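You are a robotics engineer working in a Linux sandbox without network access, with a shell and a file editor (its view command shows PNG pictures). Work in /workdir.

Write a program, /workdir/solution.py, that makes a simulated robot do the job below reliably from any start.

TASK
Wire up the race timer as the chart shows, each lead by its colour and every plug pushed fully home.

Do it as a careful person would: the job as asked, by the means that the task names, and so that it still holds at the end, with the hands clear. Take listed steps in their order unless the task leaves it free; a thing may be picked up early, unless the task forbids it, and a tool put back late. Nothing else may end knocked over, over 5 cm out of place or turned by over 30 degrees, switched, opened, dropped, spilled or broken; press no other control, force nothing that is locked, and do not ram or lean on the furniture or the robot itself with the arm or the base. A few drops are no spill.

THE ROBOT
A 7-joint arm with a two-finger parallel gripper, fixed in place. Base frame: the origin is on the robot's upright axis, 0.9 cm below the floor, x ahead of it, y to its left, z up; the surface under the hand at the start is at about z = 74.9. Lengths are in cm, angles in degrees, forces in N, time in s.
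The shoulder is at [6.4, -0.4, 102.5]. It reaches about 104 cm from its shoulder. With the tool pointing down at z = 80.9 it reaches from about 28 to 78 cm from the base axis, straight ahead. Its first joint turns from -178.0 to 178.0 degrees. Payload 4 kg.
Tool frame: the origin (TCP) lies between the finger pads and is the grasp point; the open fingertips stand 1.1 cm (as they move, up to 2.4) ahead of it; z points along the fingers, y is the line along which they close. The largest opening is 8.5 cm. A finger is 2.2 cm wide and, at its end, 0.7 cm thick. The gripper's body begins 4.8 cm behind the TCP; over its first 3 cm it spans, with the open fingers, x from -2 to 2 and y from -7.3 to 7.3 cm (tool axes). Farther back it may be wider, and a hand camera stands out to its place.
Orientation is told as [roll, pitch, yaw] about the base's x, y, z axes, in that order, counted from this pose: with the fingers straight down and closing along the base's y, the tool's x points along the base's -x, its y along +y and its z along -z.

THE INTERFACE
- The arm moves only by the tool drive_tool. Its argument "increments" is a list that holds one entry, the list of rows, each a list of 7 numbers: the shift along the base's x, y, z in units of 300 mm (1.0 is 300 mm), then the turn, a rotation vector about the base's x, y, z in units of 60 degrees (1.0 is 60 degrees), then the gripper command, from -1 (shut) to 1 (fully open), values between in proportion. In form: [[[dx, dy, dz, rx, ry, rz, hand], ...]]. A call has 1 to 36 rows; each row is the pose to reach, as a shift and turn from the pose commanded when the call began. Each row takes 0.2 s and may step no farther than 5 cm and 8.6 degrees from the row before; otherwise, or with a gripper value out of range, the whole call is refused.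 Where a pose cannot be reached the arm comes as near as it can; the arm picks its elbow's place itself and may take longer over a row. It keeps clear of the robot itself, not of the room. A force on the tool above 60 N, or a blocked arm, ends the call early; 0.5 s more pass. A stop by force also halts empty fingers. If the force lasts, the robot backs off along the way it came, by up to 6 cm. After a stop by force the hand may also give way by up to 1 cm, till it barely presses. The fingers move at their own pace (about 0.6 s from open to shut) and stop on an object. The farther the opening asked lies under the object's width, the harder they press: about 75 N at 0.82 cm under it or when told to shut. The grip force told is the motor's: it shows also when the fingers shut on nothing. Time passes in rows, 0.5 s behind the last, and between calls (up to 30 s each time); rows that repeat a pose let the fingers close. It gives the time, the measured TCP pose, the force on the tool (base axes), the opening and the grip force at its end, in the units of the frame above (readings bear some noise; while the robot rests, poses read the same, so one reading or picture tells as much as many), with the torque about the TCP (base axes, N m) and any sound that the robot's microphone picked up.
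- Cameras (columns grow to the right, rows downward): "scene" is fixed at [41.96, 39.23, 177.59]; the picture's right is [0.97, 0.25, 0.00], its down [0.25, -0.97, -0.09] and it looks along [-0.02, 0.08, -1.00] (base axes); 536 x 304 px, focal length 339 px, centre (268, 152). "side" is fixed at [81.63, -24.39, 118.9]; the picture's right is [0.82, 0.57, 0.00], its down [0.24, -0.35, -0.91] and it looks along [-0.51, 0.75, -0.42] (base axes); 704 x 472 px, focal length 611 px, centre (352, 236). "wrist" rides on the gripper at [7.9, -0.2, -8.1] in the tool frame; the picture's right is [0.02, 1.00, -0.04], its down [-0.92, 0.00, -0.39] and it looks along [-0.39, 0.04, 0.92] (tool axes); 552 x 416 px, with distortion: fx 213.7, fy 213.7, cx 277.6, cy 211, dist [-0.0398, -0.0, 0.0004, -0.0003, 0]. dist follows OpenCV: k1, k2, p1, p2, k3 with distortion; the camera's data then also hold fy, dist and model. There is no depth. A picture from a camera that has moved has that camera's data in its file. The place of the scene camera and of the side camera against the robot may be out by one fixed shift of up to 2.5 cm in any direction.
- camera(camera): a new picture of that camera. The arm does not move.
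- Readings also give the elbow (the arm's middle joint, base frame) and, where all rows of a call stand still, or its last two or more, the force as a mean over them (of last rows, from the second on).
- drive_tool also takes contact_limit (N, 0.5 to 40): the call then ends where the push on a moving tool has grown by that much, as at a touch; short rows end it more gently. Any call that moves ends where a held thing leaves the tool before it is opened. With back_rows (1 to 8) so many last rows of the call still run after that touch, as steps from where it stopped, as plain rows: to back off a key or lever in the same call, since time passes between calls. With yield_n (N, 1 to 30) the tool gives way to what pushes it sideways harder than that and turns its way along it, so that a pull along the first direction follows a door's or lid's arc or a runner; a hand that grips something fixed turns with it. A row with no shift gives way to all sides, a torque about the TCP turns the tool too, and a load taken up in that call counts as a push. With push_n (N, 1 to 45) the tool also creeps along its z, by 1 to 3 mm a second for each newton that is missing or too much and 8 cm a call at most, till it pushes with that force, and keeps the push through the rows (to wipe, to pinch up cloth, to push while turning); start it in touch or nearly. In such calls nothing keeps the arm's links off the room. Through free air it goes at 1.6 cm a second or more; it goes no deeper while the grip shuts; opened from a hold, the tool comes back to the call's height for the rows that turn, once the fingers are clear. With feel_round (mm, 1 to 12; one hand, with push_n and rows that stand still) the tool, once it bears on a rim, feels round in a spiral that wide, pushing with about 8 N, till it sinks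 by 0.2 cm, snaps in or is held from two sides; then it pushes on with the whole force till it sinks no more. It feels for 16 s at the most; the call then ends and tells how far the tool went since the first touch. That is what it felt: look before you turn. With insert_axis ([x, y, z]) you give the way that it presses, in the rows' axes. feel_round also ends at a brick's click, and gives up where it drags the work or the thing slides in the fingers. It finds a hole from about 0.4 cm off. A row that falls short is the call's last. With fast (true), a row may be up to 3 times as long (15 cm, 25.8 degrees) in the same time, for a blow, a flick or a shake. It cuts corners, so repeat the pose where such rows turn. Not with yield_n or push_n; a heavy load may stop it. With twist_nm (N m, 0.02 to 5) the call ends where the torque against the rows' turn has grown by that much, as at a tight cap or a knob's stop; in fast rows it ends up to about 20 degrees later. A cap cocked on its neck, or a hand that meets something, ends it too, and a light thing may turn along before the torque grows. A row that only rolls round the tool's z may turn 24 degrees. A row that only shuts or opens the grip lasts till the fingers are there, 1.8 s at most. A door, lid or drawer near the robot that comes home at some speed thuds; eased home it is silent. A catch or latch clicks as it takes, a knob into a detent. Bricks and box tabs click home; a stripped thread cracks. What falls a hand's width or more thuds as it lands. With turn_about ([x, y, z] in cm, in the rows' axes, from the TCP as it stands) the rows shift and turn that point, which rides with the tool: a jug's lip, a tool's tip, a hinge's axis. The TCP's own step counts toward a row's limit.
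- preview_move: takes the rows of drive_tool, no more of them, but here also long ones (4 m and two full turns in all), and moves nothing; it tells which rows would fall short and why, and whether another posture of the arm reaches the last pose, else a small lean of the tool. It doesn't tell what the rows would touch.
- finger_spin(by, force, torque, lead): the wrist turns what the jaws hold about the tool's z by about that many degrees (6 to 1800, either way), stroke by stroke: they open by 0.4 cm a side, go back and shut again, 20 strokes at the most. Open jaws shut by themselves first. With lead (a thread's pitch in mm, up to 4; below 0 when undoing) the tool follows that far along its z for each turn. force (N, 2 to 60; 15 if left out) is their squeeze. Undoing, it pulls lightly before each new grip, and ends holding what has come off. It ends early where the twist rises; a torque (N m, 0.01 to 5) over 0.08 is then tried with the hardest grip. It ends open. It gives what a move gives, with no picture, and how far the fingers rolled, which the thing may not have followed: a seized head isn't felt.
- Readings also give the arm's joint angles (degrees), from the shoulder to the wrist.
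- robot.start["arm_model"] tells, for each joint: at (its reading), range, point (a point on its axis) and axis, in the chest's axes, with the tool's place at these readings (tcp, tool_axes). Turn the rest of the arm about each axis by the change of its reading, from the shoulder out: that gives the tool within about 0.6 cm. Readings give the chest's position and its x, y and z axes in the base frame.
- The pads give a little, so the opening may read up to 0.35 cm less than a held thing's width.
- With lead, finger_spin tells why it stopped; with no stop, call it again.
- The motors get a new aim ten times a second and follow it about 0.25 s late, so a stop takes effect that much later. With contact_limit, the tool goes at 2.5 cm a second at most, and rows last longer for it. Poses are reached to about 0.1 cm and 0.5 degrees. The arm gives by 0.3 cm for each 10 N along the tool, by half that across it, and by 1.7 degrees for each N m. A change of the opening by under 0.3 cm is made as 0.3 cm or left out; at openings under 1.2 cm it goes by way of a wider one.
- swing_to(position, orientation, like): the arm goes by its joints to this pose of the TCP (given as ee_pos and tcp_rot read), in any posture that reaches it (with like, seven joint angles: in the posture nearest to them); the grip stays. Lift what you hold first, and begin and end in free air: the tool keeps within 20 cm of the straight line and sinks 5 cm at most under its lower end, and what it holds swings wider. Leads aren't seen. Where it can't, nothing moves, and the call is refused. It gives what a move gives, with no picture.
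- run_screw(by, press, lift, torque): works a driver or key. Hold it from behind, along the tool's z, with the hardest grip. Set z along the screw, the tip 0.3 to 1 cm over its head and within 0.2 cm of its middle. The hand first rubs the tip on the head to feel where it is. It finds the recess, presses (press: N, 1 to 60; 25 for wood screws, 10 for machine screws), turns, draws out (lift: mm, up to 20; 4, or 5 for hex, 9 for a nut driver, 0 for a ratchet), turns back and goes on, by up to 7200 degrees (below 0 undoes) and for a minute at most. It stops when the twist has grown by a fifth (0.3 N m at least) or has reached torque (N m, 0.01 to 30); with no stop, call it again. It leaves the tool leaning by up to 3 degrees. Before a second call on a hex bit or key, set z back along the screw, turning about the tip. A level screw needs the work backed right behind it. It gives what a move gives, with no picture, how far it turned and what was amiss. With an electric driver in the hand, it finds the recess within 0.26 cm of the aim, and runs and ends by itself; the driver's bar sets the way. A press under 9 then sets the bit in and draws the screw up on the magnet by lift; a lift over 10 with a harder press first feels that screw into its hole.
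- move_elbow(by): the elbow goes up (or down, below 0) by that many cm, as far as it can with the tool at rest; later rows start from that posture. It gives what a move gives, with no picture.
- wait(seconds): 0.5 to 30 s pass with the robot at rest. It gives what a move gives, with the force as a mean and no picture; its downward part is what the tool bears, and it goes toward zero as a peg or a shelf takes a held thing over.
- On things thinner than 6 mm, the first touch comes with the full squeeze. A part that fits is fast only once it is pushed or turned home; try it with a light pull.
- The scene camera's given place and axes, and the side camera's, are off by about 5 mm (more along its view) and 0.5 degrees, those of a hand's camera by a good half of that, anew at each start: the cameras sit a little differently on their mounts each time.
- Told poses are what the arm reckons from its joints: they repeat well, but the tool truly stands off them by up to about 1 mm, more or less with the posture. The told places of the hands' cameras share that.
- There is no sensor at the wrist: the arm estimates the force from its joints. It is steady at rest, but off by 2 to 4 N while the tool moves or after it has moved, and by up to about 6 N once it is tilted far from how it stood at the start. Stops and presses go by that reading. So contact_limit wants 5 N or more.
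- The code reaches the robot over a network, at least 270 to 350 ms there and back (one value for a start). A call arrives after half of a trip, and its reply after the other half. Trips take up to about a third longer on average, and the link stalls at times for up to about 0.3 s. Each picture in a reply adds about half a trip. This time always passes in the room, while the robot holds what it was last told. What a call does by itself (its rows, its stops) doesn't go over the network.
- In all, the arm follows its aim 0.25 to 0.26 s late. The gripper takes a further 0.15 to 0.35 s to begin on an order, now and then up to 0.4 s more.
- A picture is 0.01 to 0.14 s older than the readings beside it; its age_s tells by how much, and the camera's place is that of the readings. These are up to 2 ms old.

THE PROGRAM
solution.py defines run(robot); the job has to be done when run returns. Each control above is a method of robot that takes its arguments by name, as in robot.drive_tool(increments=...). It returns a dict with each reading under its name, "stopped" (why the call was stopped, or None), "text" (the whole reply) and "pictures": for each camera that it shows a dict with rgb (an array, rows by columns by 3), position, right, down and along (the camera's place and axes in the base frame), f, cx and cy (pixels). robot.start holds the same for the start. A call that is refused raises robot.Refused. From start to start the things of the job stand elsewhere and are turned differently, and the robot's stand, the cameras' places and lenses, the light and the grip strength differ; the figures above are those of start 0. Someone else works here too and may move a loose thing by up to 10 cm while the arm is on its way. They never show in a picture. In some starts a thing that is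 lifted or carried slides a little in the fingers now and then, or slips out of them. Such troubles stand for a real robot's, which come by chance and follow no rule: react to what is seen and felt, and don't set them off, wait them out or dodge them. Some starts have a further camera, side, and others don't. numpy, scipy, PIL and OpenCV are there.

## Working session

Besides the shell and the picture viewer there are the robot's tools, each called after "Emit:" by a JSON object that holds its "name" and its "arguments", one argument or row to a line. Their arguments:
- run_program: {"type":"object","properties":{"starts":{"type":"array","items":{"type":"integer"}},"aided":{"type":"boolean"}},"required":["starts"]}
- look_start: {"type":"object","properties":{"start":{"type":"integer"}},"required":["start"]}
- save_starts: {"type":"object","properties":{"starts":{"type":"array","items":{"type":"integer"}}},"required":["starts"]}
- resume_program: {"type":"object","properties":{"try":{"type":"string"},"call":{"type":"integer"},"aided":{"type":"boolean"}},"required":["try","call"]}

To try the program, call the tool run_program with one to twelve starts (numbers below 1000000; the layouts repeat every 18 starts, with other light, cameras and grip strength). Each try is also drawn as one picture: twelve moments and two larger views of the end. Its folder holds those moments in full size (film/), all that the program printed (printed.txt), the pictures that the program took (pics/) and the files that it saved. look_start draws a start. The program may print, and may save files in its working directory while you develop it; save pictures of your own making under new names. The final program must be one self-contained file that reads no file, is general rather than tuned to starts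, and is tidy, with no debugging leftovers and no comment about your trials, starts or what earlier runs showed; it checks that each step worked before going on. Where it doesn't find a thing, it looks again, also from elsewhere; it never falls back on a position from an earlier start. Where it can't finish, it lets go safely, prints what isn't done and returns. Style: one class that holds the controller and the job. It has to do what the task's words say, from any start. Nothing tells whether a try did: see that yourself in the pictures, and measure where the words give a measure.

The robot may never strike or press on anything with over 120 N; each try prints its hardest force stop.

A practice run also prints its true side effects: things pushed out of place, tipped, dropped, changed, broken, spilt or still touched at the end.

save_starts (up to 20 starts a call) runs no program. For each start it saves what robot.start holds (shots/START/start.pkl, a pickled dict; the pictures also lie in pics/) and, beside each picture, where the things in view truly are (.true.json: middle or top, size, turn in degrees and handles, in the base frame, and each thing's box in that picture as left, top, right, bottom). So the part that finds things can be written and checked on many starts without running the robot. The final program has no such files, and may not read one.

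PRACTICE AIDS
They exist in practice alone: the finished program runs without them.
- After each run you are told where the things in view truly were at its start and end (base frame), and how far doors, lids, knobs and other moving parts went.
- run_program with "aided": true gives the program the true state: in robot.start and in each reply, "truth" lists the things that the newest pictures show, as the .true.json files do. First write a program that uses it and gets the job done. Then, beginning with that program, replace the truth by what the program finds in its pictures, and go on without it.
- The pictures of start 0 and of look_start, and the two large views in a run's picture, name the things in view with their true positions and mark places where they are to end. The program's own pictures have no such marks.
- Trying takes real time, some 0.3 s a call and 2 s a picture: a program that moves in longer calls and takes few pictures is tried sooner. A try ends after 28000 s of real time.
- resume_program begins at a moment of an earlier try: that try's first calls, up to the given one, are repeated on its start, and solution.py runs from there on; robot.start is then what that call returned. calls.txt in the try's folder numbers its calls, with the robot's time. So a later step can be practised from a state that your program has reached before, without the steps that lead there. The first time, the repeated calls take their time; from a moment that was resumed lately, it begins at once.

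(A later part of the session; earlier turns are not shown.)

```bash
                           + [elbow + (wrist - elbow) * t for t in np.linspace(0, 1, 6)], -2)
        gap = np.minimum(self.solid_gap(centres), centres[..., 2] - self.bench) - 7.0
        return np.nan_to_num(gap.min(-1), nan=-99.0)

    def posture_gaps(self, joints, opening, leads):
        position, axes, _ = self.forward(joints)
        solid, soft = self.hand_gaps(position, axes, opening, leads)
        return np.fmin(solid, self.arm_gap(joints)), soft

    def leads_except(self, colour=None):
        return np.vstack([points for name, points in self.lead_points.items() if name != colour])

    # ------------------------------------------------------------------ motion

    def measured_pose(self):
        axes = Rotation.from_euler("xyz", self.reading["tcp_rot"], degrees=True).as_matrix() @ TOOL_DOWN
        return np.array(self.reading["ee_pos"], float), axes

    def joints(self):
        return np.array(self.reading["joint angles"], float)

    def drive(self, position=None, axes=None, opening=None, step=2.0, rest=0, **options):
        """Moves the tool in a straight line; tells whether it went all the way."""
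        position = self.aim_position if position is None else position
        axes = self.aim_axes if axes is None else axes
        self.opening = self.opening if opening is None else opening
        shift = position - self.aim_position
        spin = Rotation.from_matrix(axes @ self.aim_axes.T).as_rotvec(degrees=True)
        count = min(int(max(np.linalg.norm(shift) / step, np.linalg.norm(spin) / 5.0)) + 1, 36 - rest)
        shares = list(np.arange(1, count + 1) / count) + [1.0] * rest
        rows = [np.r_[shift * share / 30.0, spin * share / 60.0, self.opening / 4.25 - 1.0].tolist() for share in shares]
        self.reading = self.robot.drive_tool(increments=[rows], **options)
        stopped = self.reading["stopped"] or ""
        if "on the row's line" in stopped:
            share = np.clip((self.measured_pose()[0] - self.aim_position) @ shift / max(shift @ shift, 1e-9), 0, 1)
            self.aim_position = self.aim_position + shift * share
            self.aim_axes = Rotation.from_rotvec(spin * share, degrees=True).as_matrix() @ self.aim_axes
            return False
        if stopped or "push_n" in options or "out of reach" in self.reading["text"]:
            self.aim_position, self.aim_axes = self.measured_pose()
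            return False
        self.aim_position, self.aim_axes = position, axes
        return True

    def swing(self, joints):
        """Moves the arm by its joints; tells whether it arrived."""
        position, axes, _ = self.forward(joints)
        angles = Rotation.from_matrix(axes @ TOOL_DOWN).as_euler("xyz", degrees=True)
        try:
            self.reading = self.robot.swing_to(position=position.tolist(), orientation=angles.tolist(),
                                               like=joints.tolist())
        except self.robot.Refused:
            return False
        arrived = not self.reading["stopped"] and np.linalg.norm(self.measured_pose()[0] - position) < 0.6
        self.aim_position, self.aim_axes = (position, axes) if arrived else self.measured_pose()
        return arrived

    @staticmethod
    def between(corners, count):
        """Evenly spaced points on each leg of a path."""
        shares = np.linspace(0, 1, count)[:, None]
        return np.concatenate([a + (b - a) * shares for a, b in zip(corners[:-1], corners[1:])])

    def travel(self, goal):
        """Takes the empty hand to a posture, raising it on the way where something is in between."""
        start, leads = self.joints(), self.leads_except()
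        shoulder = np.eye(7)[1]
        routes = [[start, goal]] + [[start, (start + goal) / 2 - shoulder * lift, goal] for lift in (8, 16, 26)]
        routes += [[start] + [end - shoulder * lift for end, lift in ((start, first), (goal, last)) if lift] + [goal]
                   for first, last in ((10, 0), (0, 10), (10, 10), (20, 10), (10, 20), (22, 22), (36, 36))]
        end_solid, end_soft = self.posture_gaps(np.array([start, goal]), self.opening, leads)
        best, best_lack = None, np.inf
        for route in routes:
            solid, soft = self.posture_gaps(self.between(route, 24), self.opening, leads)
            if solid.min() < min(1.5, end_solid.min() - 0.15):
                continue
            lack = min(2.0, end_soft.min() - 0.3) - soft.min()
            if lack < best_lack:
                best, best_lack = route, lack
            if lack <= 0:
                break
        if best is None:
            return False
        for origin, corner in zip(best[:-1], best[1:]):
            legs = int(np.abs(corner - origin)[:6].max() / 60.0) + 1
            for leg in range(1, legs + 1):
                if not self.swing(origin + (corner - origin) * leg / legs):
                    return False
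        return True

E
cat > src/c_cam.py <<'E'
    # ------------------------------------------------------------------ cameras

    def read_hand_camera(self):
        """Notes where the hand camera sits on the tool and which way each of its pixels looks."""
        self.mount_error = np.zeros(6)
        view = self.make_view(self.robot.start["pictures"]["wrist"])
        position, axes = self.measured_pose()
        self.lens_position = axes.T @ (view.position - position)
        height, width = view.rgb.shape[:2]
        pixels = np.stack(np.meshgrid(np.arange(width), np.arange(height)), -1).astype(float)
        matrix = np.array([[view.focal[0], 0, view.centre[0]], [0, view.focal[1], view.centre[1]], [0, 0, 1]])
        flat = cv2.undistortPointsIter(pixels.reshape(-1, 1, 2), matrix, view.distortion, None, None, (3, 20, 1e-6))
        self.pixel_rays = self.unit(np.dstack([flat.reshape(height, width, 2), np.ones((height, width))]))

    def make_view(self, picture):
        axes = Rotation.from_matrix(np.array([picture["right"], picture["down"], picture["along"]], float).T).as_matrix()
        view = Record(rgb=np.asarray(picture["rgb"]), told=(np.array(picture["position"], float), axes),
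                      focal=np.array([picture["f"], picture.get("fy", picture["f"])], float),
                      centre=np.array([picture["cx"], picture["cy"]]) - 0.5,
                      distortion=np.array(picture.get("dist", np.zeros(5)), float),
                      tool=self.measured_pose(), opening=float(self.reading["grip_width"]), colours=None)
        self.place_view(view, self.mount_error)
        return view

    @staticmethod
    def place_view(view, error):
        position, axes = view.told
        view.position = position + axes @ error[:3]
        view.axes = axes @ Rotation.from_rotvec(error[3:], degrees=True).as_matrix()

    def photo(self):
        return self.make_view(self.robot.camera(camera="wrist")["pictures"]["wrist"])

    @staticmethod
    def project(view, points):
        """Pixels and depths of points; those behind the camera or far beside it come out off the picture."""
        local = (points - view.position) @ view.axes
        depth = np.maximum(local[..., 2], 1e-3)
        x, y = local[..., 0] / depth, local[..., 1] / depth
        square = np.minimum(x * x + y * y, 4.0)
        k1, k2, p1, p2, k3 = view.distortion
        gain = 1 + square * (k1 + square * (k2 + square * k3))
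        pixels = np.stack([x * gain + 2 * p1 * x * y + p2 * (square + 2 * x * x),
                           y * gain + p1 * (square + 2 * y * y) + 2 * p2 * x * y], -1) * view.focal + view.centre
        return np.where((square < 4.0)[..., None], pixels, -99.0), depth

    @staticmethod
    def in_picture(view, pixels, border=0):
        size = np.array(view.rgb.shape[1::-1])
        return ((pixels >= border) & (pixels <= size - 1 - border)).all(-1)

    @staticmethod
    def sample(image, pixels):
        """The image's values at a two-dimensional array of pixels."""
        return cv2.remap(image, pixels.astype(np.float32), None, cv2.INTER_LINEAR, borderMode=cv2.BORDER_REPLICATE)

    def look_at(self, target, distance, earlier=(), spread=1.0, wish=None, colour=None):
        """Takes a picture of a point from a free spot: from a new side, or with the tool near the wished axes."""
        count = 500
        uniform = self.random.uniform
        axes = (self.leaning(self.azimuth(target - self.shoulder) + uniform(-80, 80, count), uniform(-15, 55, count))
                @ self.turn(0, uniform(-25, 25, count)))
        sight = (self.turn(1, -8 + spread * uniform(-12, 12, count))
                 @ self.turn(0, spread * uniform(-30, 30, count)))[..., 2]
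        ranges = distance * uniform(1.0, 1.5, count)
        position = target - self.apply(axes, self.lens_position + sight * ranges[:, None])
        joints = self.inverse_near(position, axes, np.array([0, 0, 0, 0, 0, 60, 0.0]))
        usable = self.joint_room(joints) > 4
        joints, axes, ranges, sight = joints[usable], axes[usable], ranges[usable], self.apply(axes, sight)[usable]
        solid, soft = self.posture_gaps(joints, self.opening, self.leads_except())
        slant = np.degrees(np.arccos(-sight[:, 2]))
        score = (-0.15 * np.abs(joints - self.joints()).max(-1) - 25 * (ranges / distance - 1)
                 - np.maximum(slant - 42, 0) - 15 * np.maximum(3 - soft, 0))
        if wish is not None:
            score -= np.degrees(Rotation.from_matrix(axes @ wish.T).magnitude())
        elif earlier:
            before = self.unit(target - np.array([view.position for view in earlier]))
            score += np.minimum(np.degrees(np.arccos(np.clip(sight @ before.T, -1, 1))).min(-1), 42)
        else:
            score -= 0.5 * slant
        if colour:
            score -= 60 * self.hidden_share(target, target - sight * ranges[:, None], colour)
        for best in [k for k in np.argsort(-score) if solid[k] > 2.0][:4]:
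            if self.travel(joints[best]):
                return self.photo()
        return self.photo()

    def housing_hits(self, origins, rays, grown=0.0):
        """For each housing, how far along the rays it is met; infinite where it is missed."""
        start = (origins - self.row.origin) @ self.row.axes
        way = rays @ self.row.axes
        inverse = 1.0 / np.where(np.abs(way) < 1e-9, 1e-9, way)
        hits = []
        for middle, half, _ in self.row.boxes:
            centre, slack = (middle - start) * inverse, (half + grown) * np.abs(inverse)
            enter, leave = (centre - slack).max(-1), (centre + slack).min(-1)
            hits.append(np.where((enter < leave) & (leave > 0), enter, np.inf))
        return hits

    def hidden_share(self, target, eyes, colour):
        """How much of a plug at the target is behind a housing, or in front of one of its colour, from each eye."""
        points = target + np.array(list(product((-1.5, 0, 1.5), (-1.5, 0, 1.5), (0.0,))))
        offsets = points - eyes[:, None]
        hits = self.housing_hits(eyes[:, None], self.unit(offsets))
        hidden = np.min(hits, 0) < np.linalg.norm(offsets, axis=-1)
        for hit, (_, _, paint) in zip(hits, self.row.boxes):
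            if paint == colour:
                hidden |= np.isfinite(hit)
        return hidden.mean(-1)

E
cat > src/d_row.py <<'E'
    # ------------------------------------------------------------------ the units and the chart

    def ring_scores(self, view, middle, half_size, grain):
        """How much each point of a level square looks like a socket: a pale ring round a dark hole."""
        rim = int(1.4 / grain)
        steps = np.arange(-int(half_size / grain) - rim, int(half_size / grain) + rim + 1) * grain
        points = middle + np.stack([*np.meshgrid(steps, steps), np.zeros((len(steps),) * 2)], -1)
        pixels, _ = self.project(view, points)
        patch = self.sample(np.sqrt(view.rgb.min(-1).astype(np.float32)), pixels)
        radius = np.hypot(*np.mgrid[-rim:rim + 1, -rim:rim + 1]) * grain
        ring = np.clip((RING_RADIUS - radius) / 0.2 + 0.5, 0, 1) * np.clip((radius - 0.33) / 0.2 + 0.5, 0, 1)
        scores = cv2.matchTemplate(patch - patch.mean(), ring.astype(np.float32), cv2.TM_CCOEFF_NORMED)
        inner = np.s_[rim:-rim, rim:-rim]
        contrast = (ndimage.maximum_filter(patch, 2 * rim) - ndimage.minimum_filter(patch, 2 * rim))[inner]
        return scores * (self.in_picture(view, pixels[inner], 6) & (contrast > 1.0)), points[inner]

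    def match_row(self, view):
        """Looks for the pattern of eight sockets in one picture; gives how many fit, its middle, way and scale."""
        middle = np.array([*self.shoulder[:2], self.bench + HOUSING_HEIGHT])
        scores, points = self.ring_scores(view, middle, 90.0, 0.2)
        peaks = (scores == ndimage.maximum_filter(scores, 9)) & (scores > 0.45)
        order = np.argsort(-scores[peaks])[:40]
        rings, weights = points[peaks][order], scores[peaks][order]
        places = np.array(list(SOCKETS.values()))
        best = Record(score=0.0, count=0)
        for a, b in combinations(rings, 2):
            span = np.linalg.norm(b - a)
            for first, second in combinations(places, 2):
                scale = span / (second - first)
                if span < 15 or abs(scale - 0.98) > 0.1:
                    continue
                way = (b - a) / span
                spots = a + np.outer(places - first, way) * scale
                misses = np.linalg.norm(spots[:, None] - rings, axis=-1)
                fits = (weights * np.clip(1.5 - misses / 0.4, 0, 1)).max(-1)
                if fits.sum() > best.score:
                    best = Record(score=fits.sum(), count=int((fits > 0.25).sum()), middle=spots.mean(0),
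                                  way=way, scale=scale)
        return best

    def set_row(self, middle, way, scale):
        """The row's frame: x away from the robot, y along the row, its origin level with the sockets."""
        away = np.cross(way, UP)
        away *= np.sign(away @ (middle - self.shoulder))
        boxes = [(np.array([0.0, place, -HOUSING_HEIGHT]) * scale,
                  np.array([HOUSING_HALF_DEPTH, half, HOUSING_HEIGHT]) * scale, paint) for place, half, paint in HOUSINGS]
        self.row = Record(origin=middle, axes=np.array([away, way, UP]).T, scale=scale, boxes=boxes,
                          away=away, way=way, heading=float(self.azimuth(away)))
        self.sockets = {name: middle + way * place * scale for name, place in SOCKETS.items()}

    def find_row(self):
        """Finds the row roughly: in the first pictures, or else by panning the hand camera high over the bench."""
        def views():
            for name in ("scene", "wrist"):
                yield self.make_view(self.robot.start["pictures"][name])
            here = self.azimuth(self.aim_position - self.shoulder)
            for heading in sorted(range(-60, 91, 30), key=lambda heading: abs(heading - here)):
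                position = self.shoulder + self.level(heading) * 36 + UP * 7
                if self.travel(self.inverse(position, self.leaning(heading, 18), 0.0, 1)):
                    yield self.photo()
                    yield self.make_view(self.robot.camera(camera="scene")["pictures"]["scene"])

        for view in views():
            match = self.match_row(view)
            if match.count < 6:
                continue
            across = np.cross(match.way, UP)
            spots = np.array([[match.middle + match.way * (end * match.scale + a) + across * b
                               for a in (-2.2, 2.2) for b in (-1, 0, 1)] for end in (SOCKETS["START"], SOCKETS["GOAL"])])
            paint = np.median(self.sample(view.rgb, self.project(view, spots)[0]), 1) + 1.0
            greenness = paint[:, 1] / paint[:, 0]
            self.set_row(match.middle, match.way * np.sign(greenness[0] - greenness[1]), match.scale)
            yield

    def find_ring(self, view, guess, reach):
        """The pixel of the socket near the guessed point, or None."""
        scores, points = self.ring_scores(view, guess, reach, 0.05)
        i, j = np.unravel_index(scores.argmax(), scores.shape)
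        if scores[i, j] < 0.68 or min(i, j) == 0 or max(i, j) == len(scores) - 1:
            return None
        shift = [(low - high) / (2 * (low + high - 2 * peak) - 1e-9)
                 for low, peak, high in (scores[i, j - 1:j + 2], scores[i - 1:i + 2, j])]
        pixel = self.project(view, points[i, j] + np.array([*shift, 0.0]) * 0.05)[0]
        return pixel if self.in_picture(view, pixel, 14) else None

    def adjust_row(self, views, reach):
        """Fits the row and the hand camera's mounting to the sockets in the pictures; tells whether they agree."""
        sightings = [(view, SOCKETS[name], pixel) for view in views for name, point in self.sockets.items()
                     for pixel in [self.find_ring(view, point, reach)] if pixel is not None]
        if len(sightings) < 6:
            return False
        start = np.r_[self.row.origin, self.azimuth(self.row.way), self.row.scale, self.mount_error]

        def misses(x):
            for view in views:
                self.place_view(view, x[5:])
            errors = [self.project(view, x[:3] + self.level(x[3]) * place * x[4])[0] - pixel
                      for view, place, pixel in sightings]
            return np.r_[np.ravel(errors) / 0.4, x[5:8] / 0.2, x[8:] / 0.3, (x[2] - start[2]) / 2.0]

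        fit = least_squares(misses, start, loss="soft_l1", f_scale=1.5, x_scale="jac")
        self.set_row(fit.x[:3], self.level(fit.x[3]), fit.x[4])
        self.mount_error = fit.x[5:]
        self.bench = fit.x[2] - HOUSING_HEIGHT * fit.x[4]
        return np.median(np.abs(misses(fit.x)[:-7])) < 2.0 and len(sightings) >= 2 * len(views)

    def chart_pose(self, guesses):
        """Origin (middle of the lower edge) and axes of the board for rows of: away, along, turn."""
        origin = self.row.origin + guesses[..., :2] @ self.row.axes.T[:2]
        origin[..., 2] = self.bench
        return origin, self.turn(2, self.row.heading - 90 + guesses[..., 2]) @ self.turn(0, CHART_SLOPE)

    def read_chart(self, view):
        """Finds the chart by its four coloured lines and reads which colour joins which sockets."""
        masks = self.colour_masks(view)
        gaps = np.dstack([ndimage.distance_transform_edt(~masks[colour]) for colour in HUES]).astype(np.float32)
        heights = [line[0] for line in CHART_LINES]
        on = np.array([(x, y, 0.0) for y in heights for x in np.linspace(-7.7, 6.9, 8)])
        off = np.array([(x, y + rise, 0.0) for y in heights for x, rise in ((-9.5, 0), (8.7, 0), (-4, -1.8), (4, -1.8))])

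        def gaps_at(guesses, points):
            origin, axes = self.chart_pose(guesses)
            pixels, depth = self.project(view, origin[:, None] + points @ np.swapaxes(axes, 1, 2) * guesses[:, 3:, None])
            found = self.sample(gaps, pixels) * (depth / view.focal[0])[..., None]
            return np.where(self.in_picture(view, pixels)[..., None], np.minimum(found, 3.0), 3.0)

        def judge(guesses):
            lines = gaps_at(guesses, on).reshape(len(guesses), 4, -1, 4).mean(2)
            stray = np.maximum(0.6 - gaps_at(guesses, off).min(-1), 0).mean(-1)
            return lines.min(2).mean(1) + lines.min(1).mean(1) + 2 * stray, lines

        guesses = np.array(list(product(np.arange(12, 46, 1.5), np.arange(-30, 31, 2.5), range(-35, 36, 7), [1.0])))
        for width in (1.0, 0.7, 0.5, 0.3, 0.2, 0.1):
            leaders = guesses[np.argsort(judge(guesses)[0])[:20]]
            guesses = np.repeat(leaders, 60, 0) + self.random.normal(size=(1200, 4)) * [1.0, 1.5, 4.0, 0.02] * width
            guesses = np.vstack([leaders, guesses])
            guesses[:, 3] = np.clip(guesses[:, 3], 0.94, 1.06)
        costs, lines = judge(guesses)
        best = costs.argmin()
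        colours = [list(HUES)[k] for k in lines[best].argmin(1)]
        if costs[best] > 0.5 or len(set(colours)) < 4:
            return False
        origin, axes = self.chart_pose(guesses[best])
        self.chart = Record(origin=origin, axes=axes, half_width=CHART_HALF_WIDTH * guesses[best, 3])
        self.wiring = {colour: line[1:] for colour, line in zip(colours, CHART_LINES)}
        return True

    def find_chart(self):
        for aside, tilt, height in ((0, 55, 32), (20, 50, 32), (-20, 50, 32), (0, 42, 40)):
            heading = self.azimuth(self.row.origin + self.row.away * 30 - self.shoulder)
            position = self.shoulder + self.level(heading + aside) * 47
            position[2] = self.bench + height
            joints = self.inverse_near(position, self.leaning(heading - aside, tilt), np.zeros(7))
            if self.travel(joints) and self.read_chart(self.photo()):
                return True
        return False

    def survey(self):
        """Finds the sockets and the chart, and calibrates the hand camera on the sockets."""
        for _ in self.find_row():
            view = self.look_at(self.row.origin, 40, spread=0.2, wish=self.leaning(self.row.heading, 12))
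            match = self.match_row(view)
            if match.count >= 5:
                self.set_row(match.middle, match.way * np.sign(match.way @ self.row.way), match.scale)
                break
        else:
            return False
        if not self.find_chart():
            return False
        views = [view]
        for along, turned, tilt in ((20, 55, 5), (22, -20, 40), (14, -65, 10), (-20, -55, 5), (-22, 20, 40), (-14, 65, 10)):
            target = self.row.origin + self.row.way * along
            wish = self.leaning(self.azimuth(target - self.shoulder) + turned, tilt)
            views.append(self.look_at(target, 21, spread=0.3, wish=wish))
            self.adjust_row(views, 1.5)
        return self.adjust_row(views, 0.5)

E
cat > src/e_leads.py <<'E'
    # ------------------------------------------------------------------ seeing the leads

    def colour_masks(self, view):
        """The pixels of each lead colour, with the bench taken as grey."""
        spots = self.row.origin + np.array(list(product(np.arange(6.0, 18), np.arange(-36.0, 37, 2), [0.0]))) @ self.row.axes.T
        spots[:, 2] = self.bench
        pixels = self.project(view, spots)[0]
        pixels = pixels[self.in_picture(view, pixels)]
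        samples = self.sample(view.rgb, pixels[None])[0].astype(float) if len(pixels) else np.zeros((0, 3))
        samples = samples[(samples.min(-1) > 50) & (samples.max(-1) < 250)]
        if len(samples) > 40:
            self.grey = np.median(samples / samples.mean(-1, keepdims=True), 0)
        rgb = cv2.GaussianBlur(view.rgb.astype(np.float32), (0, 0), 0.6) / self.grey.astype(np.float32)
        a, b = rgb[..., 0] - (rgb[..., 1] + rgb[..., 2]) / 2, (rgb[..., 1] - rgb[..., 2]) * 0.866
        hue, chroma = np.degrees(np.arctan2(b, a)), np.hypot(a, b)
        vivid = chroma > 0.27 * rgb.max(-1) + 4
        return {colour: vivid & ((hue - low) % 360 < high - low) for colour, (low, high) in HUES.items()}

E
cat > src/z_tail.py <<'E'

def run(robot):
    RaceTimerJob(robot).run()
E
cat > dev.py <<'E'

import pickle, time, os
np.set_printoptions(precision=2,suppress=True,linewidth=220)
class Spy:
    def __init__(s,robot):
        s.r=robot; s.start=dict(robot.start); s.Refused=robot.Refused; s.truth=robot.start.get('truth'); s.n=0; s.t=0; s.wall=0
    def __getattr__(s,name):
        f=getattr(s.r,name)
        def g(**kw):
            t=time.time(); s.n+=1
            try: l=f(**kw)
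            except s.Refused as e:
                print('  #%d REFUSED'%s.n,name,e,np.array(kw.get('like',[]))); raise
            s.wall+=time.time()-t
            if l.get('truth'): s.truth=l['truth']
            if 'ee_pos' in l:
                s.t=l['time_s']
                ex={k:v for k,v in l.items() if k not in ('text','truth','pictures','time_s','ee_pos','tcp_rot','wrist_force','ft_torque','grip_width','gripper_force','joint angles','elbow','chest position','chest axes','mean force') and v is not None and not k.startswith(('joints allow','stopped in'))}
                if 'stopped' in ex: ex['stopped']=ex['stopped'].split('; the comm')[0]
                print('  #%d'%s.n,name[:5],'t',l['time_s'],l['ee_pos'],'F',l['wrist_force'],'g',l['grip_width'],'q',np.round(l['joint angles']).astype(int).tolist(),('dq %.0f'%np.abs(np.array(kw['like'])-l['joint angles']).max()) if 'like' in kw else '',{k:v for k,v in kw.items() if k in('contact_limit','push_n','feel_round')} or '',ex or '')
            return l
        return g
class Dev(RaceTimerJob):
    def __init__(s,robot):
        s.log=[]; s.tag=''; s.grey=np.ones(3)
        super().__init__(Spy(robot))
    def photo(s):
        v=super().photo(); s.log.append(dict(view=dict(vars(v)),n=s.robot.n,tag=s.tag,truth=s.robot.truth)); print('  #%d photo %d'%(s.robot.n,len(s.log)-1)); v.index=len(s.log)-1; return v
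    def dump(s):
        st={k:v for k,v in vars(s).items() if k not in('robot','log','pixel_rays')}
        pickle.dump(dict(log=s.log,state=st,start=s.robot.start),open('log.pkl','wb'))
        print('robot wall %.0f cpu %.0f'%(s.robot.wall,time.process_time()))
E
cat > exp.py <<'E'
def run(robot):
    j=Dev(robot)
    try:
        j.drive(opening=3.0)
        ok=j.survey()
        for side in (-1,1):
            j.tag='half%d'%side; V=[]
            T=j.row.origin+j.row.way*side*22+j.row.away*14; T[2]=j.bench
            for k in range(4): V.append(j.look_at(T,27,V,spread=0.4))
        print('SURVEY',ok,j.row.origin,j.row.heading,j.row.scale,'bench',j.bench,j.mount_error,j.wiring,j.chart.origin,j.chart.half_width,j.azimuth(j.chart.axes[:,0]))
    finally: j.dump()
E
cat > mk.sh <<'E'
cat src/[a-y]_*.py dev.py ${1:-exp.py} > solution.py; cat src/[a-y]_*.py dev.py > core.py; python3 -m py_compile solution.py
E
sh mk.sh; cat > t5.py <<'E'
from core import *
import glob
for f in sorted(glob.glob('shots/*/start.pkl'),key=lambda f:int(f.split('/')[1])):
    r=Record(start=pickle.load(open(f,'rb')),Refused=Exception); j=RaceTimerJob(r); o=[]
    t=time.time()
    for c in ('scene','wrist'):
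        m=j.match_row(j.make_view(r.start['pictures'][c])); o+= [m.count,round(float(m.score),1)]+([m.middle[:2],round(float(j.azimuth(m.way))%180),round(float(m.scale),3)] if m.count else [])
    print(f,*o,round(time.time()-t,1))
q=j.joints(); p,R,e=j.forward(q); print(p,j.aim_position,j.inverse_near(p,R,q),q)
E
python3 t5.py
```

```text
shots/0/start.pkl 8 7.0 [34.39 40.49] 137 1.003 7 6.0 [34.4  40.49] 137 1.003 0.3
shots/1/start.pkl 7 5.0 [30.  36.4] 141 1.006 5 3.3 [30.  37.1] 141 0.98 0.2
shots/2/start.pkl 4 3.8 [34.51 36.31] 121 1.0 3 2.1 [62.65  6.86] 5 0.952 0.3
shots/3/start.pkl 8 6.3 [35.3  40.39] 143 1.024 4 3.5 [33.4  38.52] 143 0.985 0.3
shots/4/start.pkl 7 5.1 [32.72 41.61] 131 1.005 4 3.8 [30.58 42.23] 131 0.945 0.3
shots/5/start.pkl 8 7.0 [35.3  23.66] 124 1.007 6 4.6 [35.74 23.41] 125 0.967 0.3
shots/6/start.pkl 8 6.7 [35.3  42.73] 142 1.008 4 3.5 [33.76 41.75] 143 0.988 0.3
shots/7/start.pkl 4 3.9 [50.9 26.8] 124 0.997 3 2.6 [ 77.08 -15.84] 124 1.005 0.3
shots/8/start.pkl 7 4.9 [26.7 39.2] 145 1.005 8 7.0 [27.3  38.45] 145 0.978 0.3
shots/9/start.pkl 6 5.1 [42.92 33.49] 135 0.997 4 3.3 [41.73 34.05] 135 0.958 0.3
shots/10/start.pkl 4 3.2 [ 38.11 -26.41] 87 0.963 4 3.6 [39.07 -3.23] 87 0.936 0.3
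shots/11/start.pkl 6 5.0 [29.56 35.13] 125 0.992 5 3.9 [29.59 35.81] 125 0.941 0.3
shots/12/start.pkl 8 6.6 [31.81 24.1 ] 123 1.007 4 3.6 [30.93 25.37] 123 1.022 0.3
shots/13/start.pkl 4 3.1 [39.26  5.56] 79 1.016 6 4.6 [40.12  5.03] 79 0.971 0.3
shots/14/start.pkl 6 5.4 [37.73 12.35] 93 0.994 4 1.9 [41.83 -0.23] 93 0.911 0.3
shots/15/start.pkl 7 5.0 [35.94 17.42] 100 1.011 6 4.7 [36.66 18.85] 100 0.979 0.3
shots/16/start.pkl 5 4.1 [32.  37.2] 129 0.998 4 3.3 [33.13 35.53] 129 0.942 0.3
shots/17/start.pkl 8 6.4 [20.29 42.78] 142 0.993 6 4.7 [21.19 42.88] 142 0.948 0.3
shots/18/start.pkl 8 7.1 [33.73 42.42] 137 1.014 7 6.3 [33.86 40.43] 137 0.99 0.3
shots/19/start.pkl 8 5.8 [30.  37.8] 141 0.997 7 5.8 [28.37 37.63] 141 0.959 0.3
shots/20/start.pkl 4 3.8 [34.21 34.7 ] 122 0.995 4 3.2 [48.15 13.67] 122 0.959 0.3
shots/21/start.pkl 8 6.5 [34.8  37.79] 144 0.999 7 5.8 [33.62 38.8 ] 144 0.984 0.3
shots/22/start.pkl 6 3.9 [29.91 41.61] 131 1.004 5 4.6 [31.84 41.79] 131 0.965 0.2
shots/23/start.pkl 8 6.5 [36.89 24.31] 124 1.005 8 6.5 [35.09 24.08] 124 0.967 0.3
shots/24/start.pkl 7 6.0 [33.46 42.05] 142 0.999 5 4.3 [33.74 41.74] 143 0.972 0.3
shots/25/start.pkl 4 3.7 [48.7  27.61] 124 1.002 4 3.4 [49.57 26.37] 124 0.9 0.3
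shots/26/start.pkl 8 6.1 [26.75 38.98] 145 0.995 4 3.5 [28.23 38.58] 145 0.988 0.3
shots/27/start.pkl 7 5.2 [42.02 34.1 ] 136 0.994 6 4.4 [42.18 33.37] 136 0.932 0.3
shots/28/start.pkl 5 4.0 [39.98 -1.48] 87 1.002 4 3.2 [39.92 -3.58] 87 0.92 0.3
shots/29/start.pkl 8 5.3 [30.39 35.81] 125 0.98 4 3.5 [31.9  34.07] 125 0.93 0.3
shots/30/start.pkl 8 6.1 [31.61 24.89] 124 1.01 4 3.0 [31.78 24.87] 123 0.979 0.3
shots/31/start.pkl 7 4.9 [40.43  3.87] 78 0.992 6 4.8 [40.01  5.2 ] 78 0.97 0.3
shots/32/start.pkl 8 6.9 [38.05 12.8 ] 93 0.998 5 4.0 [37.54 12.59] 93 0.976 0.3
shots/33/start.pkl 7 5.1 [36.54 18.04] 100 1.002 3 2.7 [41.3  -6.81] 100 0.937 0.3
shots/34/start.pkl 5 4.2 [32.6  36.65] 129 0.989 4 3.2 [31.49 36.83] 129 0.963 0.3
shots/35/start.pkl 7 5.1 [20.74 43.08] 142 0.994 8 6.0 [20.51 42.89] 142 0.957 0.3
shots/31337/start.pkl 8 6.2 [21.7 43.3] 141 0.998 4 2.7 [21.51 41.97] 142 0.941 0.3
shots/500001/start.pkl 7 5.2 [36.63 18.57] 100 1.007 6 4.3 [36.77 18.51] 100 0.969 0.3
shots/712345/start.pkl 6 5.0 [41.1   5.66] 79 1.004 4 3.4 [40.59  4.34] 79 0.975 0.3
shots/999990/start.pkl 8 6.8 [34.14 39.62] 137 1.019 8 6.9 [34.19 40.56] 137 0.992 0.3
[ 10.28  44.79 103.5 ] [ 10.29  44.78 103.5 ] [83.5 20.1 -1.3 83.8  0.5 76.  95.2] [83.5 20.1 -1.3 83.8  0.5 76.  95.2]
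```

```bash
cd /workdir && ls && cat src/a_head.py && cat src/b_arm.py
```

```text
__pycache__
base.py
core.py
dev.py
exp.py
geo.py
kin.py
mk.sh
mont.py
pics
runs
shots
solution.py
src
start0
t1.py
t2.py
t3.py
t4.py
t5.py
v
"""Wires up the race timer: each lead goes from its unit to the timer socket that the chart gives it.

Lengths are in cm and angles in degrees. A pose is a position and a matrix whose columns are its axes.
A plug's origin is the middle of its body and its z axis points along its pin.
"""
from itertools import combinations, product
from types import SimpleNamespace as Record

import cv2
import numpy as np
from scipy import ndimage
from scipy.optimize import least_squares
from scipy.spatial import cKDTree
from scipy.spatial.transform import Rotation

UP = np.array([0.0, 0.0, 1.0])
TOOL_DOWN = np.diag([-1.0, 1.0, -1.0])

# The row of units: sockets and housings along it, counted from the timer's middle toward the START gate.
SOCKETS = {"GOAL": -35.5, "DISPLAY": -25.47, "D": -15.86, "C": -10.4,
           "B": 10.4, "A": 15.86, "SUPPLY": 25.47, "START": 35.5}
HOUSINGS = [(-35.5, 3.35, "red"), (-25.47, 4.35, "blue"), (0.0, 18.3, None), (25.47, 3.8, None), (35.5, 3.35, "green")]
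HOUSING_HALF_DEPTH, HOUSING_HEIGHT, RING_RADIUS = 4.37, 4.5, 0.97
ROUGH_BENCH_HEIGHT = 74.9

# The chart: its lines from the top down, each with its height on the board, its unit and its timer socket.
CHART_LINES = [(24.6, "SUPPLY", "A"), (19.4, "START", "B"), (14.2, "GOAL", "C"), (9.0, "DISPLAY", "D")]
CHART_HALF_WIDTH, CHART_HEIGHT, CHART_SLOPE = 22.0, 32.0, 60.0

# The leads: range of hue, pin length and pin radius by colour, and the plug body that they share.
HUES = {"red": (-35, 20), "yellow": (30, 72), "green": (95, 175), "blue": (195, 255)}
PINS = {"red": (3.0, 0.32), "yellow": (1.0, 0.27), "green": (3.0, 0.32), "blue": (1.5, 0.18)}
BODY_HALF = np.array([0.725, 0.725, 1.5])
BODY_ROUNDING, SLEEVE_LENGTH, CORD_RADIUS = 0.17, 0.85, 0.19

# The robot's own stand: the arm's column and the camera post, as (x, y, radius, top).
STAND_POSTS = [(6.0, 0.0, 7.0, 108.0), (-5.0, 18.5, 6.0, 200.0)]
FINGER_TIP, FINGER_HALF_WIDTH = 2.38, 1.1


class RaceTimerJob:
    """The controller and the job."""

    def __init__(self, robot):
        self.robot = robot
        self.random = np.random.default_rng(0)
        self.reading = robot.start
        self.aim_position, self.aim_axes = self.measured_pose()
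        self.opening = min(float(robot.start["grip_width"]), 8.5)
        self.read_arm_model()
        self.read_hand_camera()
        self.bench = ROUGH_BENCH_HEIGHT
        self.row = None
        self.chart = None
        self.sockets = {}
        self.wiring = {}
        self.lead_points = {colour: np.zeros((0, 3)) for colour in HUES}

    # ------------------------------------------------------------------ geometry

    @staticmethod
    def unit(vectors):
        return vectors / np.maximum(np.linalg.norm(vectors, axis=-1, keepdims=True), 1e-9)

    @staticmethod
    def level(azimuth):
        """The level direction with this azimuth."""
        angle = np.radians(azimuth)
        return np.stack([np.cos(angle), np.sin(angle), np.zeros_like(angle)], -1)

    @staticmethod
    def azimuth(vectors):
        return np.degrees(np.arctan2(vectors[..., 1], vectors[..., 0]))

    @staticmethod
    def wrap(angle):
        return (angle + 180.0) % 360.0 - 180.0

    @staticmethod
    def turn(axis, angle):
        """Rotation matrices about the coordinate axis with this index."""
        angle = np.radians(angle)
        i, j = (axis + 1) % 3, (axis + 2) % 3
        matrix = np.zeros(np.shape(angle) + (3, 3))
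        matrix[..., axis, axis] = 1.0
        matrix[..., i, i] = matrix[..., j, j] = np.cos(angle)
        matrix[..., j, i] = np.sin(angle)
        matrix[..., i, j] = -np.sin(angle)
        return matrix

    @staticmethod
    def apply(matrices, vectors):
        return np.einsum("...ij,...j->...i", matrices, vectors)

    @staticmethod
    def box_distance(points, half):
        """Signed distance from a box about the origin."""
        over = np.abs(points) - half
        return np.linalg.norm(np.maximum(over, 0.0), axis=-1) + np.minimum(over.max(-1), 0.0)

    def leaning(self, heading, tilt):
        """Tool axes with the fingers raised by tilt from straight down toward heading, the camera on that side."""
        return self.turn(2, heading) @ self.turn(1, -np.asarray(tilt, float)) @ np.diag([1.0, -1.0, -1.0])

    # ------------------------------------------------------------------ kinematics

    def read_arm_model(self):
        """Takes the link lengths from the arm model, by turning every joint back to zero."""
        model = self.robot.start["arm_model"]
        points = np.array(list(model["point"]) + [model["tcp"]], float)
        axes = self.unit(np.array(model["axis"], float))
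        for j in range(7):
            back = Rotation.from_rotvec(-np.radians(model["at"][j]) * axes[j]).as_matrix()
            points[j + 1:] = (points[j + 1:] - points[j]) @ back.T + points[j]
            axes[j + 1:] = axes[j + 1:] @ back.T
        self.shoulder = np.array(self.robot.start["chest position"]) + [points[0, 0], points[0, 1], points[1, 2]]
        self.upper_arm = np.array([0.0, points[2, 1] - points[0, 1], points[3, 2] - points[1, 2]])
        self.forearm = np.array([0.0, points[5, 1] - points[2, 1], points[5, 2] - points[3, 2]])
        self.hand_length = points[7, 2] - points[5, 2]
        self.joint_range = np.array(model["range"], float)

    def forward(self, joints):
        """Tool position, tool axes and elbow for these joint angles."""
        upper = self.turn(2, joints[..., 0]) @ self.turn(1, joints[..., 1])
        lower = upper @ self.turn(2, -joints[..., 2]) @ self.turn(1, joints[..., 3])
        axes = lower @ self.turn(2, -joints[..., 4]) @ self.turn(1, joints[..., 5]) @ self.turn(2, 180 - joints[..., 6])
        elbow = self.shoulder + upper @ self.upper_arm
        return elbow + lower @ self.forearm + axes[..., 2] * self.hand_length, axes, elbow

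    def inverse(self, position, axes, swivel, flip):
        """Joint angles for a pose, given the third joint and the sign of the sixth; NaN where out of reach."""
        reach = position - axes[..., 2] * self.hand_length - self.shoulder
        (_, e, a), (_, f, b) = self.upper_arm, self.forearm
        q3 = np.radians(swivel)
        along, across = 2 * a * b, -2 * e * b * np.sin(q3)
        rest = (reach ** 2).sum(-1) - (a * a + b * b + e * e + f * f + 2 * e * f * np.cos(q3))
        with np.errstate(invalid="ignore"):
            q4 = np.degrees(np.arctan2(across, along) + np.arccos(rest / np.hypot(along, across)))
            bend = self.turn(2, -np.asarray(swivel, float)) @ self.turn(1, q4)
            arm = self.upper_arm + bend @ self.forearm
            q2 = np.degrees(np.arccos(reach[..., 2] / np.hypot(arm[..., 0], arm[..., 2]))
                            - np.arctan2(arm[..., 0], arm[..., 2]))
            q1 = self.wrap(self.azimuth(reach) - self.azimuth(self.apply(self.turn(1, q2), arm)))
            hand = np.swapaxes(self.turn(2, q1) @ self.turn(1, q2) @ bend, -1, -2) @ axes
            q5 = -np.degrees(np.arctan2(flip * hand[..., 1, 2], flip * hand[..., 0, 2]))
            q6 = flip * np.degrees(np.arccos(np.clip(hand[..., 2, 2], -1, 1)))
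            q7 = -np.degrees(np.arctan2(-flip * hand[..., 2, 1], flip * hand[..., 2, 0]))
        return np.stack(np.broadcast_arrays(q1, q2, np.asarray(swivel, float), q4, q5, q6, q7), -1)

    def inverse_near(self, position, axes, near):
        """Joint angles for a pose in the posture that is nearest to the given one."""
        first, second = (self.inverse(position, axes, near[..., 2], flip) for flip in (1, -1))
        nearer = np.abs(first - near).sum(-1) < np.abs(second - near).sum(-1)
        return np.where(nearer[..., None], first, second)

    def joint_room(self, joints):
        """Degrees left to the nearest joint stop; a stretched elbow counts as one."""
        room = np.minimum(joints - self.joint_range[:, 0], self.joint_range[:, 1] - joints).min(-1)
        return np.nan_to_num(np.minimum(room, joints[..., 3] - 12.0), nan=-99.0)

    # ------------------------------------------------------------------ clearance

    def hand_spheres(self, opening):
        """The hand as spheres in the tool frame: x, y, z, radius and the extra room that each should have."""
        inner = opening / 2
        finger = [(x, inner + 0.35, z, 0.35, 0.0) for x in (-0.8, 0.0, 0.8) for z in (2.05, 1.35, 0.5, -0.6)]
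        finger += [(x, inner + 0.95, z, 0.45, 0.0) for x in (-0.4, 0.4) for z in (1.3, 0.4, -0.6)]
        finger += [(0.0, inner + 1.2, -2.3, 1.3, 0.1), (0.0, inner + 2.3, -2.7, 1.1, 0.1),
                   (0.0, inner * 0.6 + 3.9, -4.4, 0.9, 0.2), (0.0, inner * 0.3 + 5.0, -5.7, 0.9, 0.2),
                   (0.0, 5.7, -7.1, 1.4, 0.2), (0.0, inner * 0.6 + 1.2, -5.2, 1.8, 0.2), (0.0, 2.5, -8.0, 2.0, 0.2),
                   (6.2, 3.3, -15.6, 1.6, 0.5), (-4.5, 0.8, -9.5, 1.4, 0.3), (-4.5, 0.8, -11.3, 1.4, 0.3)]
        middle = [(0.0, 0.0, z, 4.0, 0.4) for z in (-12.8, -16.0, -19.5, -23.0)]
        middle += [(0.0, 0.0, -27.0, 5.5, 0.8), (6.2, 0.0, -15.6, 1.6, 0.5), (5.5, 0.0, -11.5, 1.0, 0.3),
                   (*(self.lens_position + [0.5, 0.0, -1.9]), 2.0, 0.4)]
        return np.array(finger + [(x, -y, z, r, room) for x, y, z, r, room in finger] + middle)

    def housing_gap(self, points):
        local = (points - self.row.origin) @ self.row.axes
        return np.min([self.box_distance(local - middle, half) for middle, half, _ in self.row.boxes], 0)

    def chart_gap(self, points):
        """Distance from the chart, taken as a wedge that includes its stand."""
        local = (points - self.chart.origin) @ self.chart.axes
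        outside = np.stack([np.abs(local[..., 0]) - self.chart.half_width, local[..., 2],
                            points[..., 2] - self.bench - 29.0], -1)
        return np.linalg.norm(np.maximum(outside, 0.0), axis=-1) + np.minimum(outside.max(-1), 0.0)

    def solid_gap(self, points):
        """Distance from the units, the chart and the robot's stand."""
        gap = np.full(points.shape[:-1], 99.0)
        for x, y, radius, top in STAND_POSTS:
            gap = np.minimum(gap, np.maximum(np.hypot(points[..., 0] - x, points[..., 1] - y) - radius,
                                             points[..., 2] - top))
        if self.row:
            gap = np.minimum(gap, self.housing_gap(points))
        if self.chart:
            gap = np.minimum(gap, self.chart_gap(points) - 0.8)
        return gap

    def hand_gaps(self, position, axes, opening, leads):
        """The hand's least distance from solid things and from the given points of leads."""
        spheres = self.hand_spheres(opening)
        centres = position[..., None, :] + spheres[:, :3] @ np.swapaxes(axes, -1, -2)
        radii = spheres[:, 3] + spheres[:, 4]
        above = centres[..., 2] - self.bench + np.where(spheres[:, 4] > 0, 0.0, 0.6)
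        solid = (np.minimum(self.solid_gap(centres), above) - radii).min(-1)
        return solid, self.lead_gap(centres, radii, leads)

    @staticmethod
    def lead_gap(centres, radii, leads):
        if len(leads) == 0:
            return np.full(centres.shape[:-2], 9.0)
        distance = cKDTree(leads).query(np.nan_to_num(centres), distance_upper_bound=9.0)[0]
        return np.minimum((distance - radii).min(-1), 9.0)

    def arm_gap(self, joints):
        """The least distance of the arm's links from solid things."""
        position, axes, elbow = self.forward(joints)
        wrist = position - axes[..., 2] * self.hand_length
        centres = np.stack([self.shoulder + (elbow - self.shoulder) * t for t in (0.5, 0.65, 0.8)]
                           + [elbow + (wrist - elbow) * t for t in np.linspace(0, 1, 6)], -2)
        gap = np.minimum(self.solid_gap(centres), centres[..., 2] - self.bench) - 7.0
        return np.nan_to_num(gap.min(-1), nan=-99.0)

    def posture_gaps(self, joints, opening, leads):
        position, axes, _ = self.forward(joints)
        solid, soft = self.hand_gaps(position, axes, opening, leads)
        return np.fmin(solid, self.arm_gap(joints)), soft

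    def leads_except(self, colour=None):
        return np.vstack([points for name, points in self.lead_points.items() if name != colour])

    # ------------------------------------------------------------------ motion

    def measured_pose(self):
        axes = Rotation.from_euler("xyz", self.reading["tcp_rot"], degrees=True).as_matrix() @ TOOL_DOWN
        return np.array(self.reading["ee_pos"], float), axes

    def joints(self):
        return np.array(self.reading["joint angles"], float)

    def drive(self, position=None, axes=None, opening=None, step=2.0, rest=0, **options):
        """Moves the tool in a straight line; tells whether it went all the way."""
        position = self.aim_position if position is None else position
        axes = self.aim_axes if axes is None else axes
        self.opening = self.opening if opening is None else opening
        shift = position - self.aim_position
        spin = Rotation.from_matrix(axes @ self.aim_axes.T).as_rotvec(degrees=True)
        count = min(int(max(np.linalg.norm(shift) / step, np.linalg.norm(spin) / 5.0)) + 1, 36 - rest)
        shares = list(np.arange(1, count + 1) / count) + [1.0] * rest
        rows = [np.r_[shift * share / 30.0, spin * share / 60.0, self.opening / 4.25 - 1.0].tolist() for share in shares]
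        self.reading = self.robot.drive_tool(increments=[rows], **options)
        stopped = self.reading["stopped"] or ""
        if "on the row's line" in stopped:
            share = np.clip((self.measured_pose()[0] - self.aim_position) @ shift / max(shift @ shift, 1e-9), 0, 1)
            self.aim_position = self.aim_position + shift * share
            self.aim_axes = Rotation.from_rotvec(spin * share, degrees=True).as_matrix() @ self.aim_axes
            return False
        if stopped or "push_n" in options or "out of reach" in self.reading["text"]:
            self.aim_position, self.aim_axes = self.measured_pose()
            return False
        self.aim_position, self.aim_axes = position, axes
        return True

    def swing(self, joints):
        """Moves the arm by its joints; tells whether it arrived."""
        position, axes, _ = self.forward(joints)
        angles = Rotation.from_matrix(axes @ TOOL_DOWN).as_euler("xyz", degrees=True)
        try:
            self.reading = self.robot.swing_to(position=position.tolist(), orientation=angles.tolist(),
                                               like=joints.tolist())
        except self.robot.Refused:
            return False
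        arrived = not self.reading["stopped"] and np.linalg.norm(self.measured_pose()[0] - position) < 0.6
        self.aim_position, self.aim_axes = (position, axes) if arrived else self.measured_pose()
        return arrived

    @staticmethod
    def between(corners, count):
        """Evenly spaced points on each leg of a path."""
        shares = np.linspace(0, 1, count)[:, None]
        return np.concatenate([a + (b - a) * shares for a, b in zip(corners[:-1], corners[1:])])

    def travel(self, goal):
        """Takes the empty hand to a posture, raising it on the way where something is in between."""
        start, leads = self.joints(), self.leads_except()
        shoulder = np.eye(7)[1]
        routes = [[start, goal]] + [[start, (start + goal) / 2 - shoulder * lift, goal] for lift in (8, 16, 26)]
        routes += [[start] + [end - shoulder * lift for end, lift in ((start, first), (goal, last)) if lift] + [goal]
                   for first, last in ((10, 0), (0, 10), (10, 10), (20, 10), (10, 20), (22, 22), (36, 36))]
        end_solid, end_soft = self.posture_gaps(np.array([start, goal]), self.opening, leads)
        best, best_lack = None, np.inf
        for route in routes:
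            solid, soft = self.posture_gaps(self.between(route, 24), self.opening, leads)
            if solid.min() < min(1.5, end_solid.min() - 0.15):
                continue
            lack = min(2.0, end_soft.min() - 0.3) - soft.min()
            if lack < best_lack:
                best, best_lack = route, lack
            if lack <= 0:
                break
        if best is None:
            return False
        for origin, corner in zip(best[:-1], best[1:]):
            legs = int(np.abs(corner - origin)[:6].max() / 60.0) + 1
            for leg in range(1, legs + 1):
                if not self.swing(origin + (corner - origin) * leg / legs):
                    return False
        return True
```

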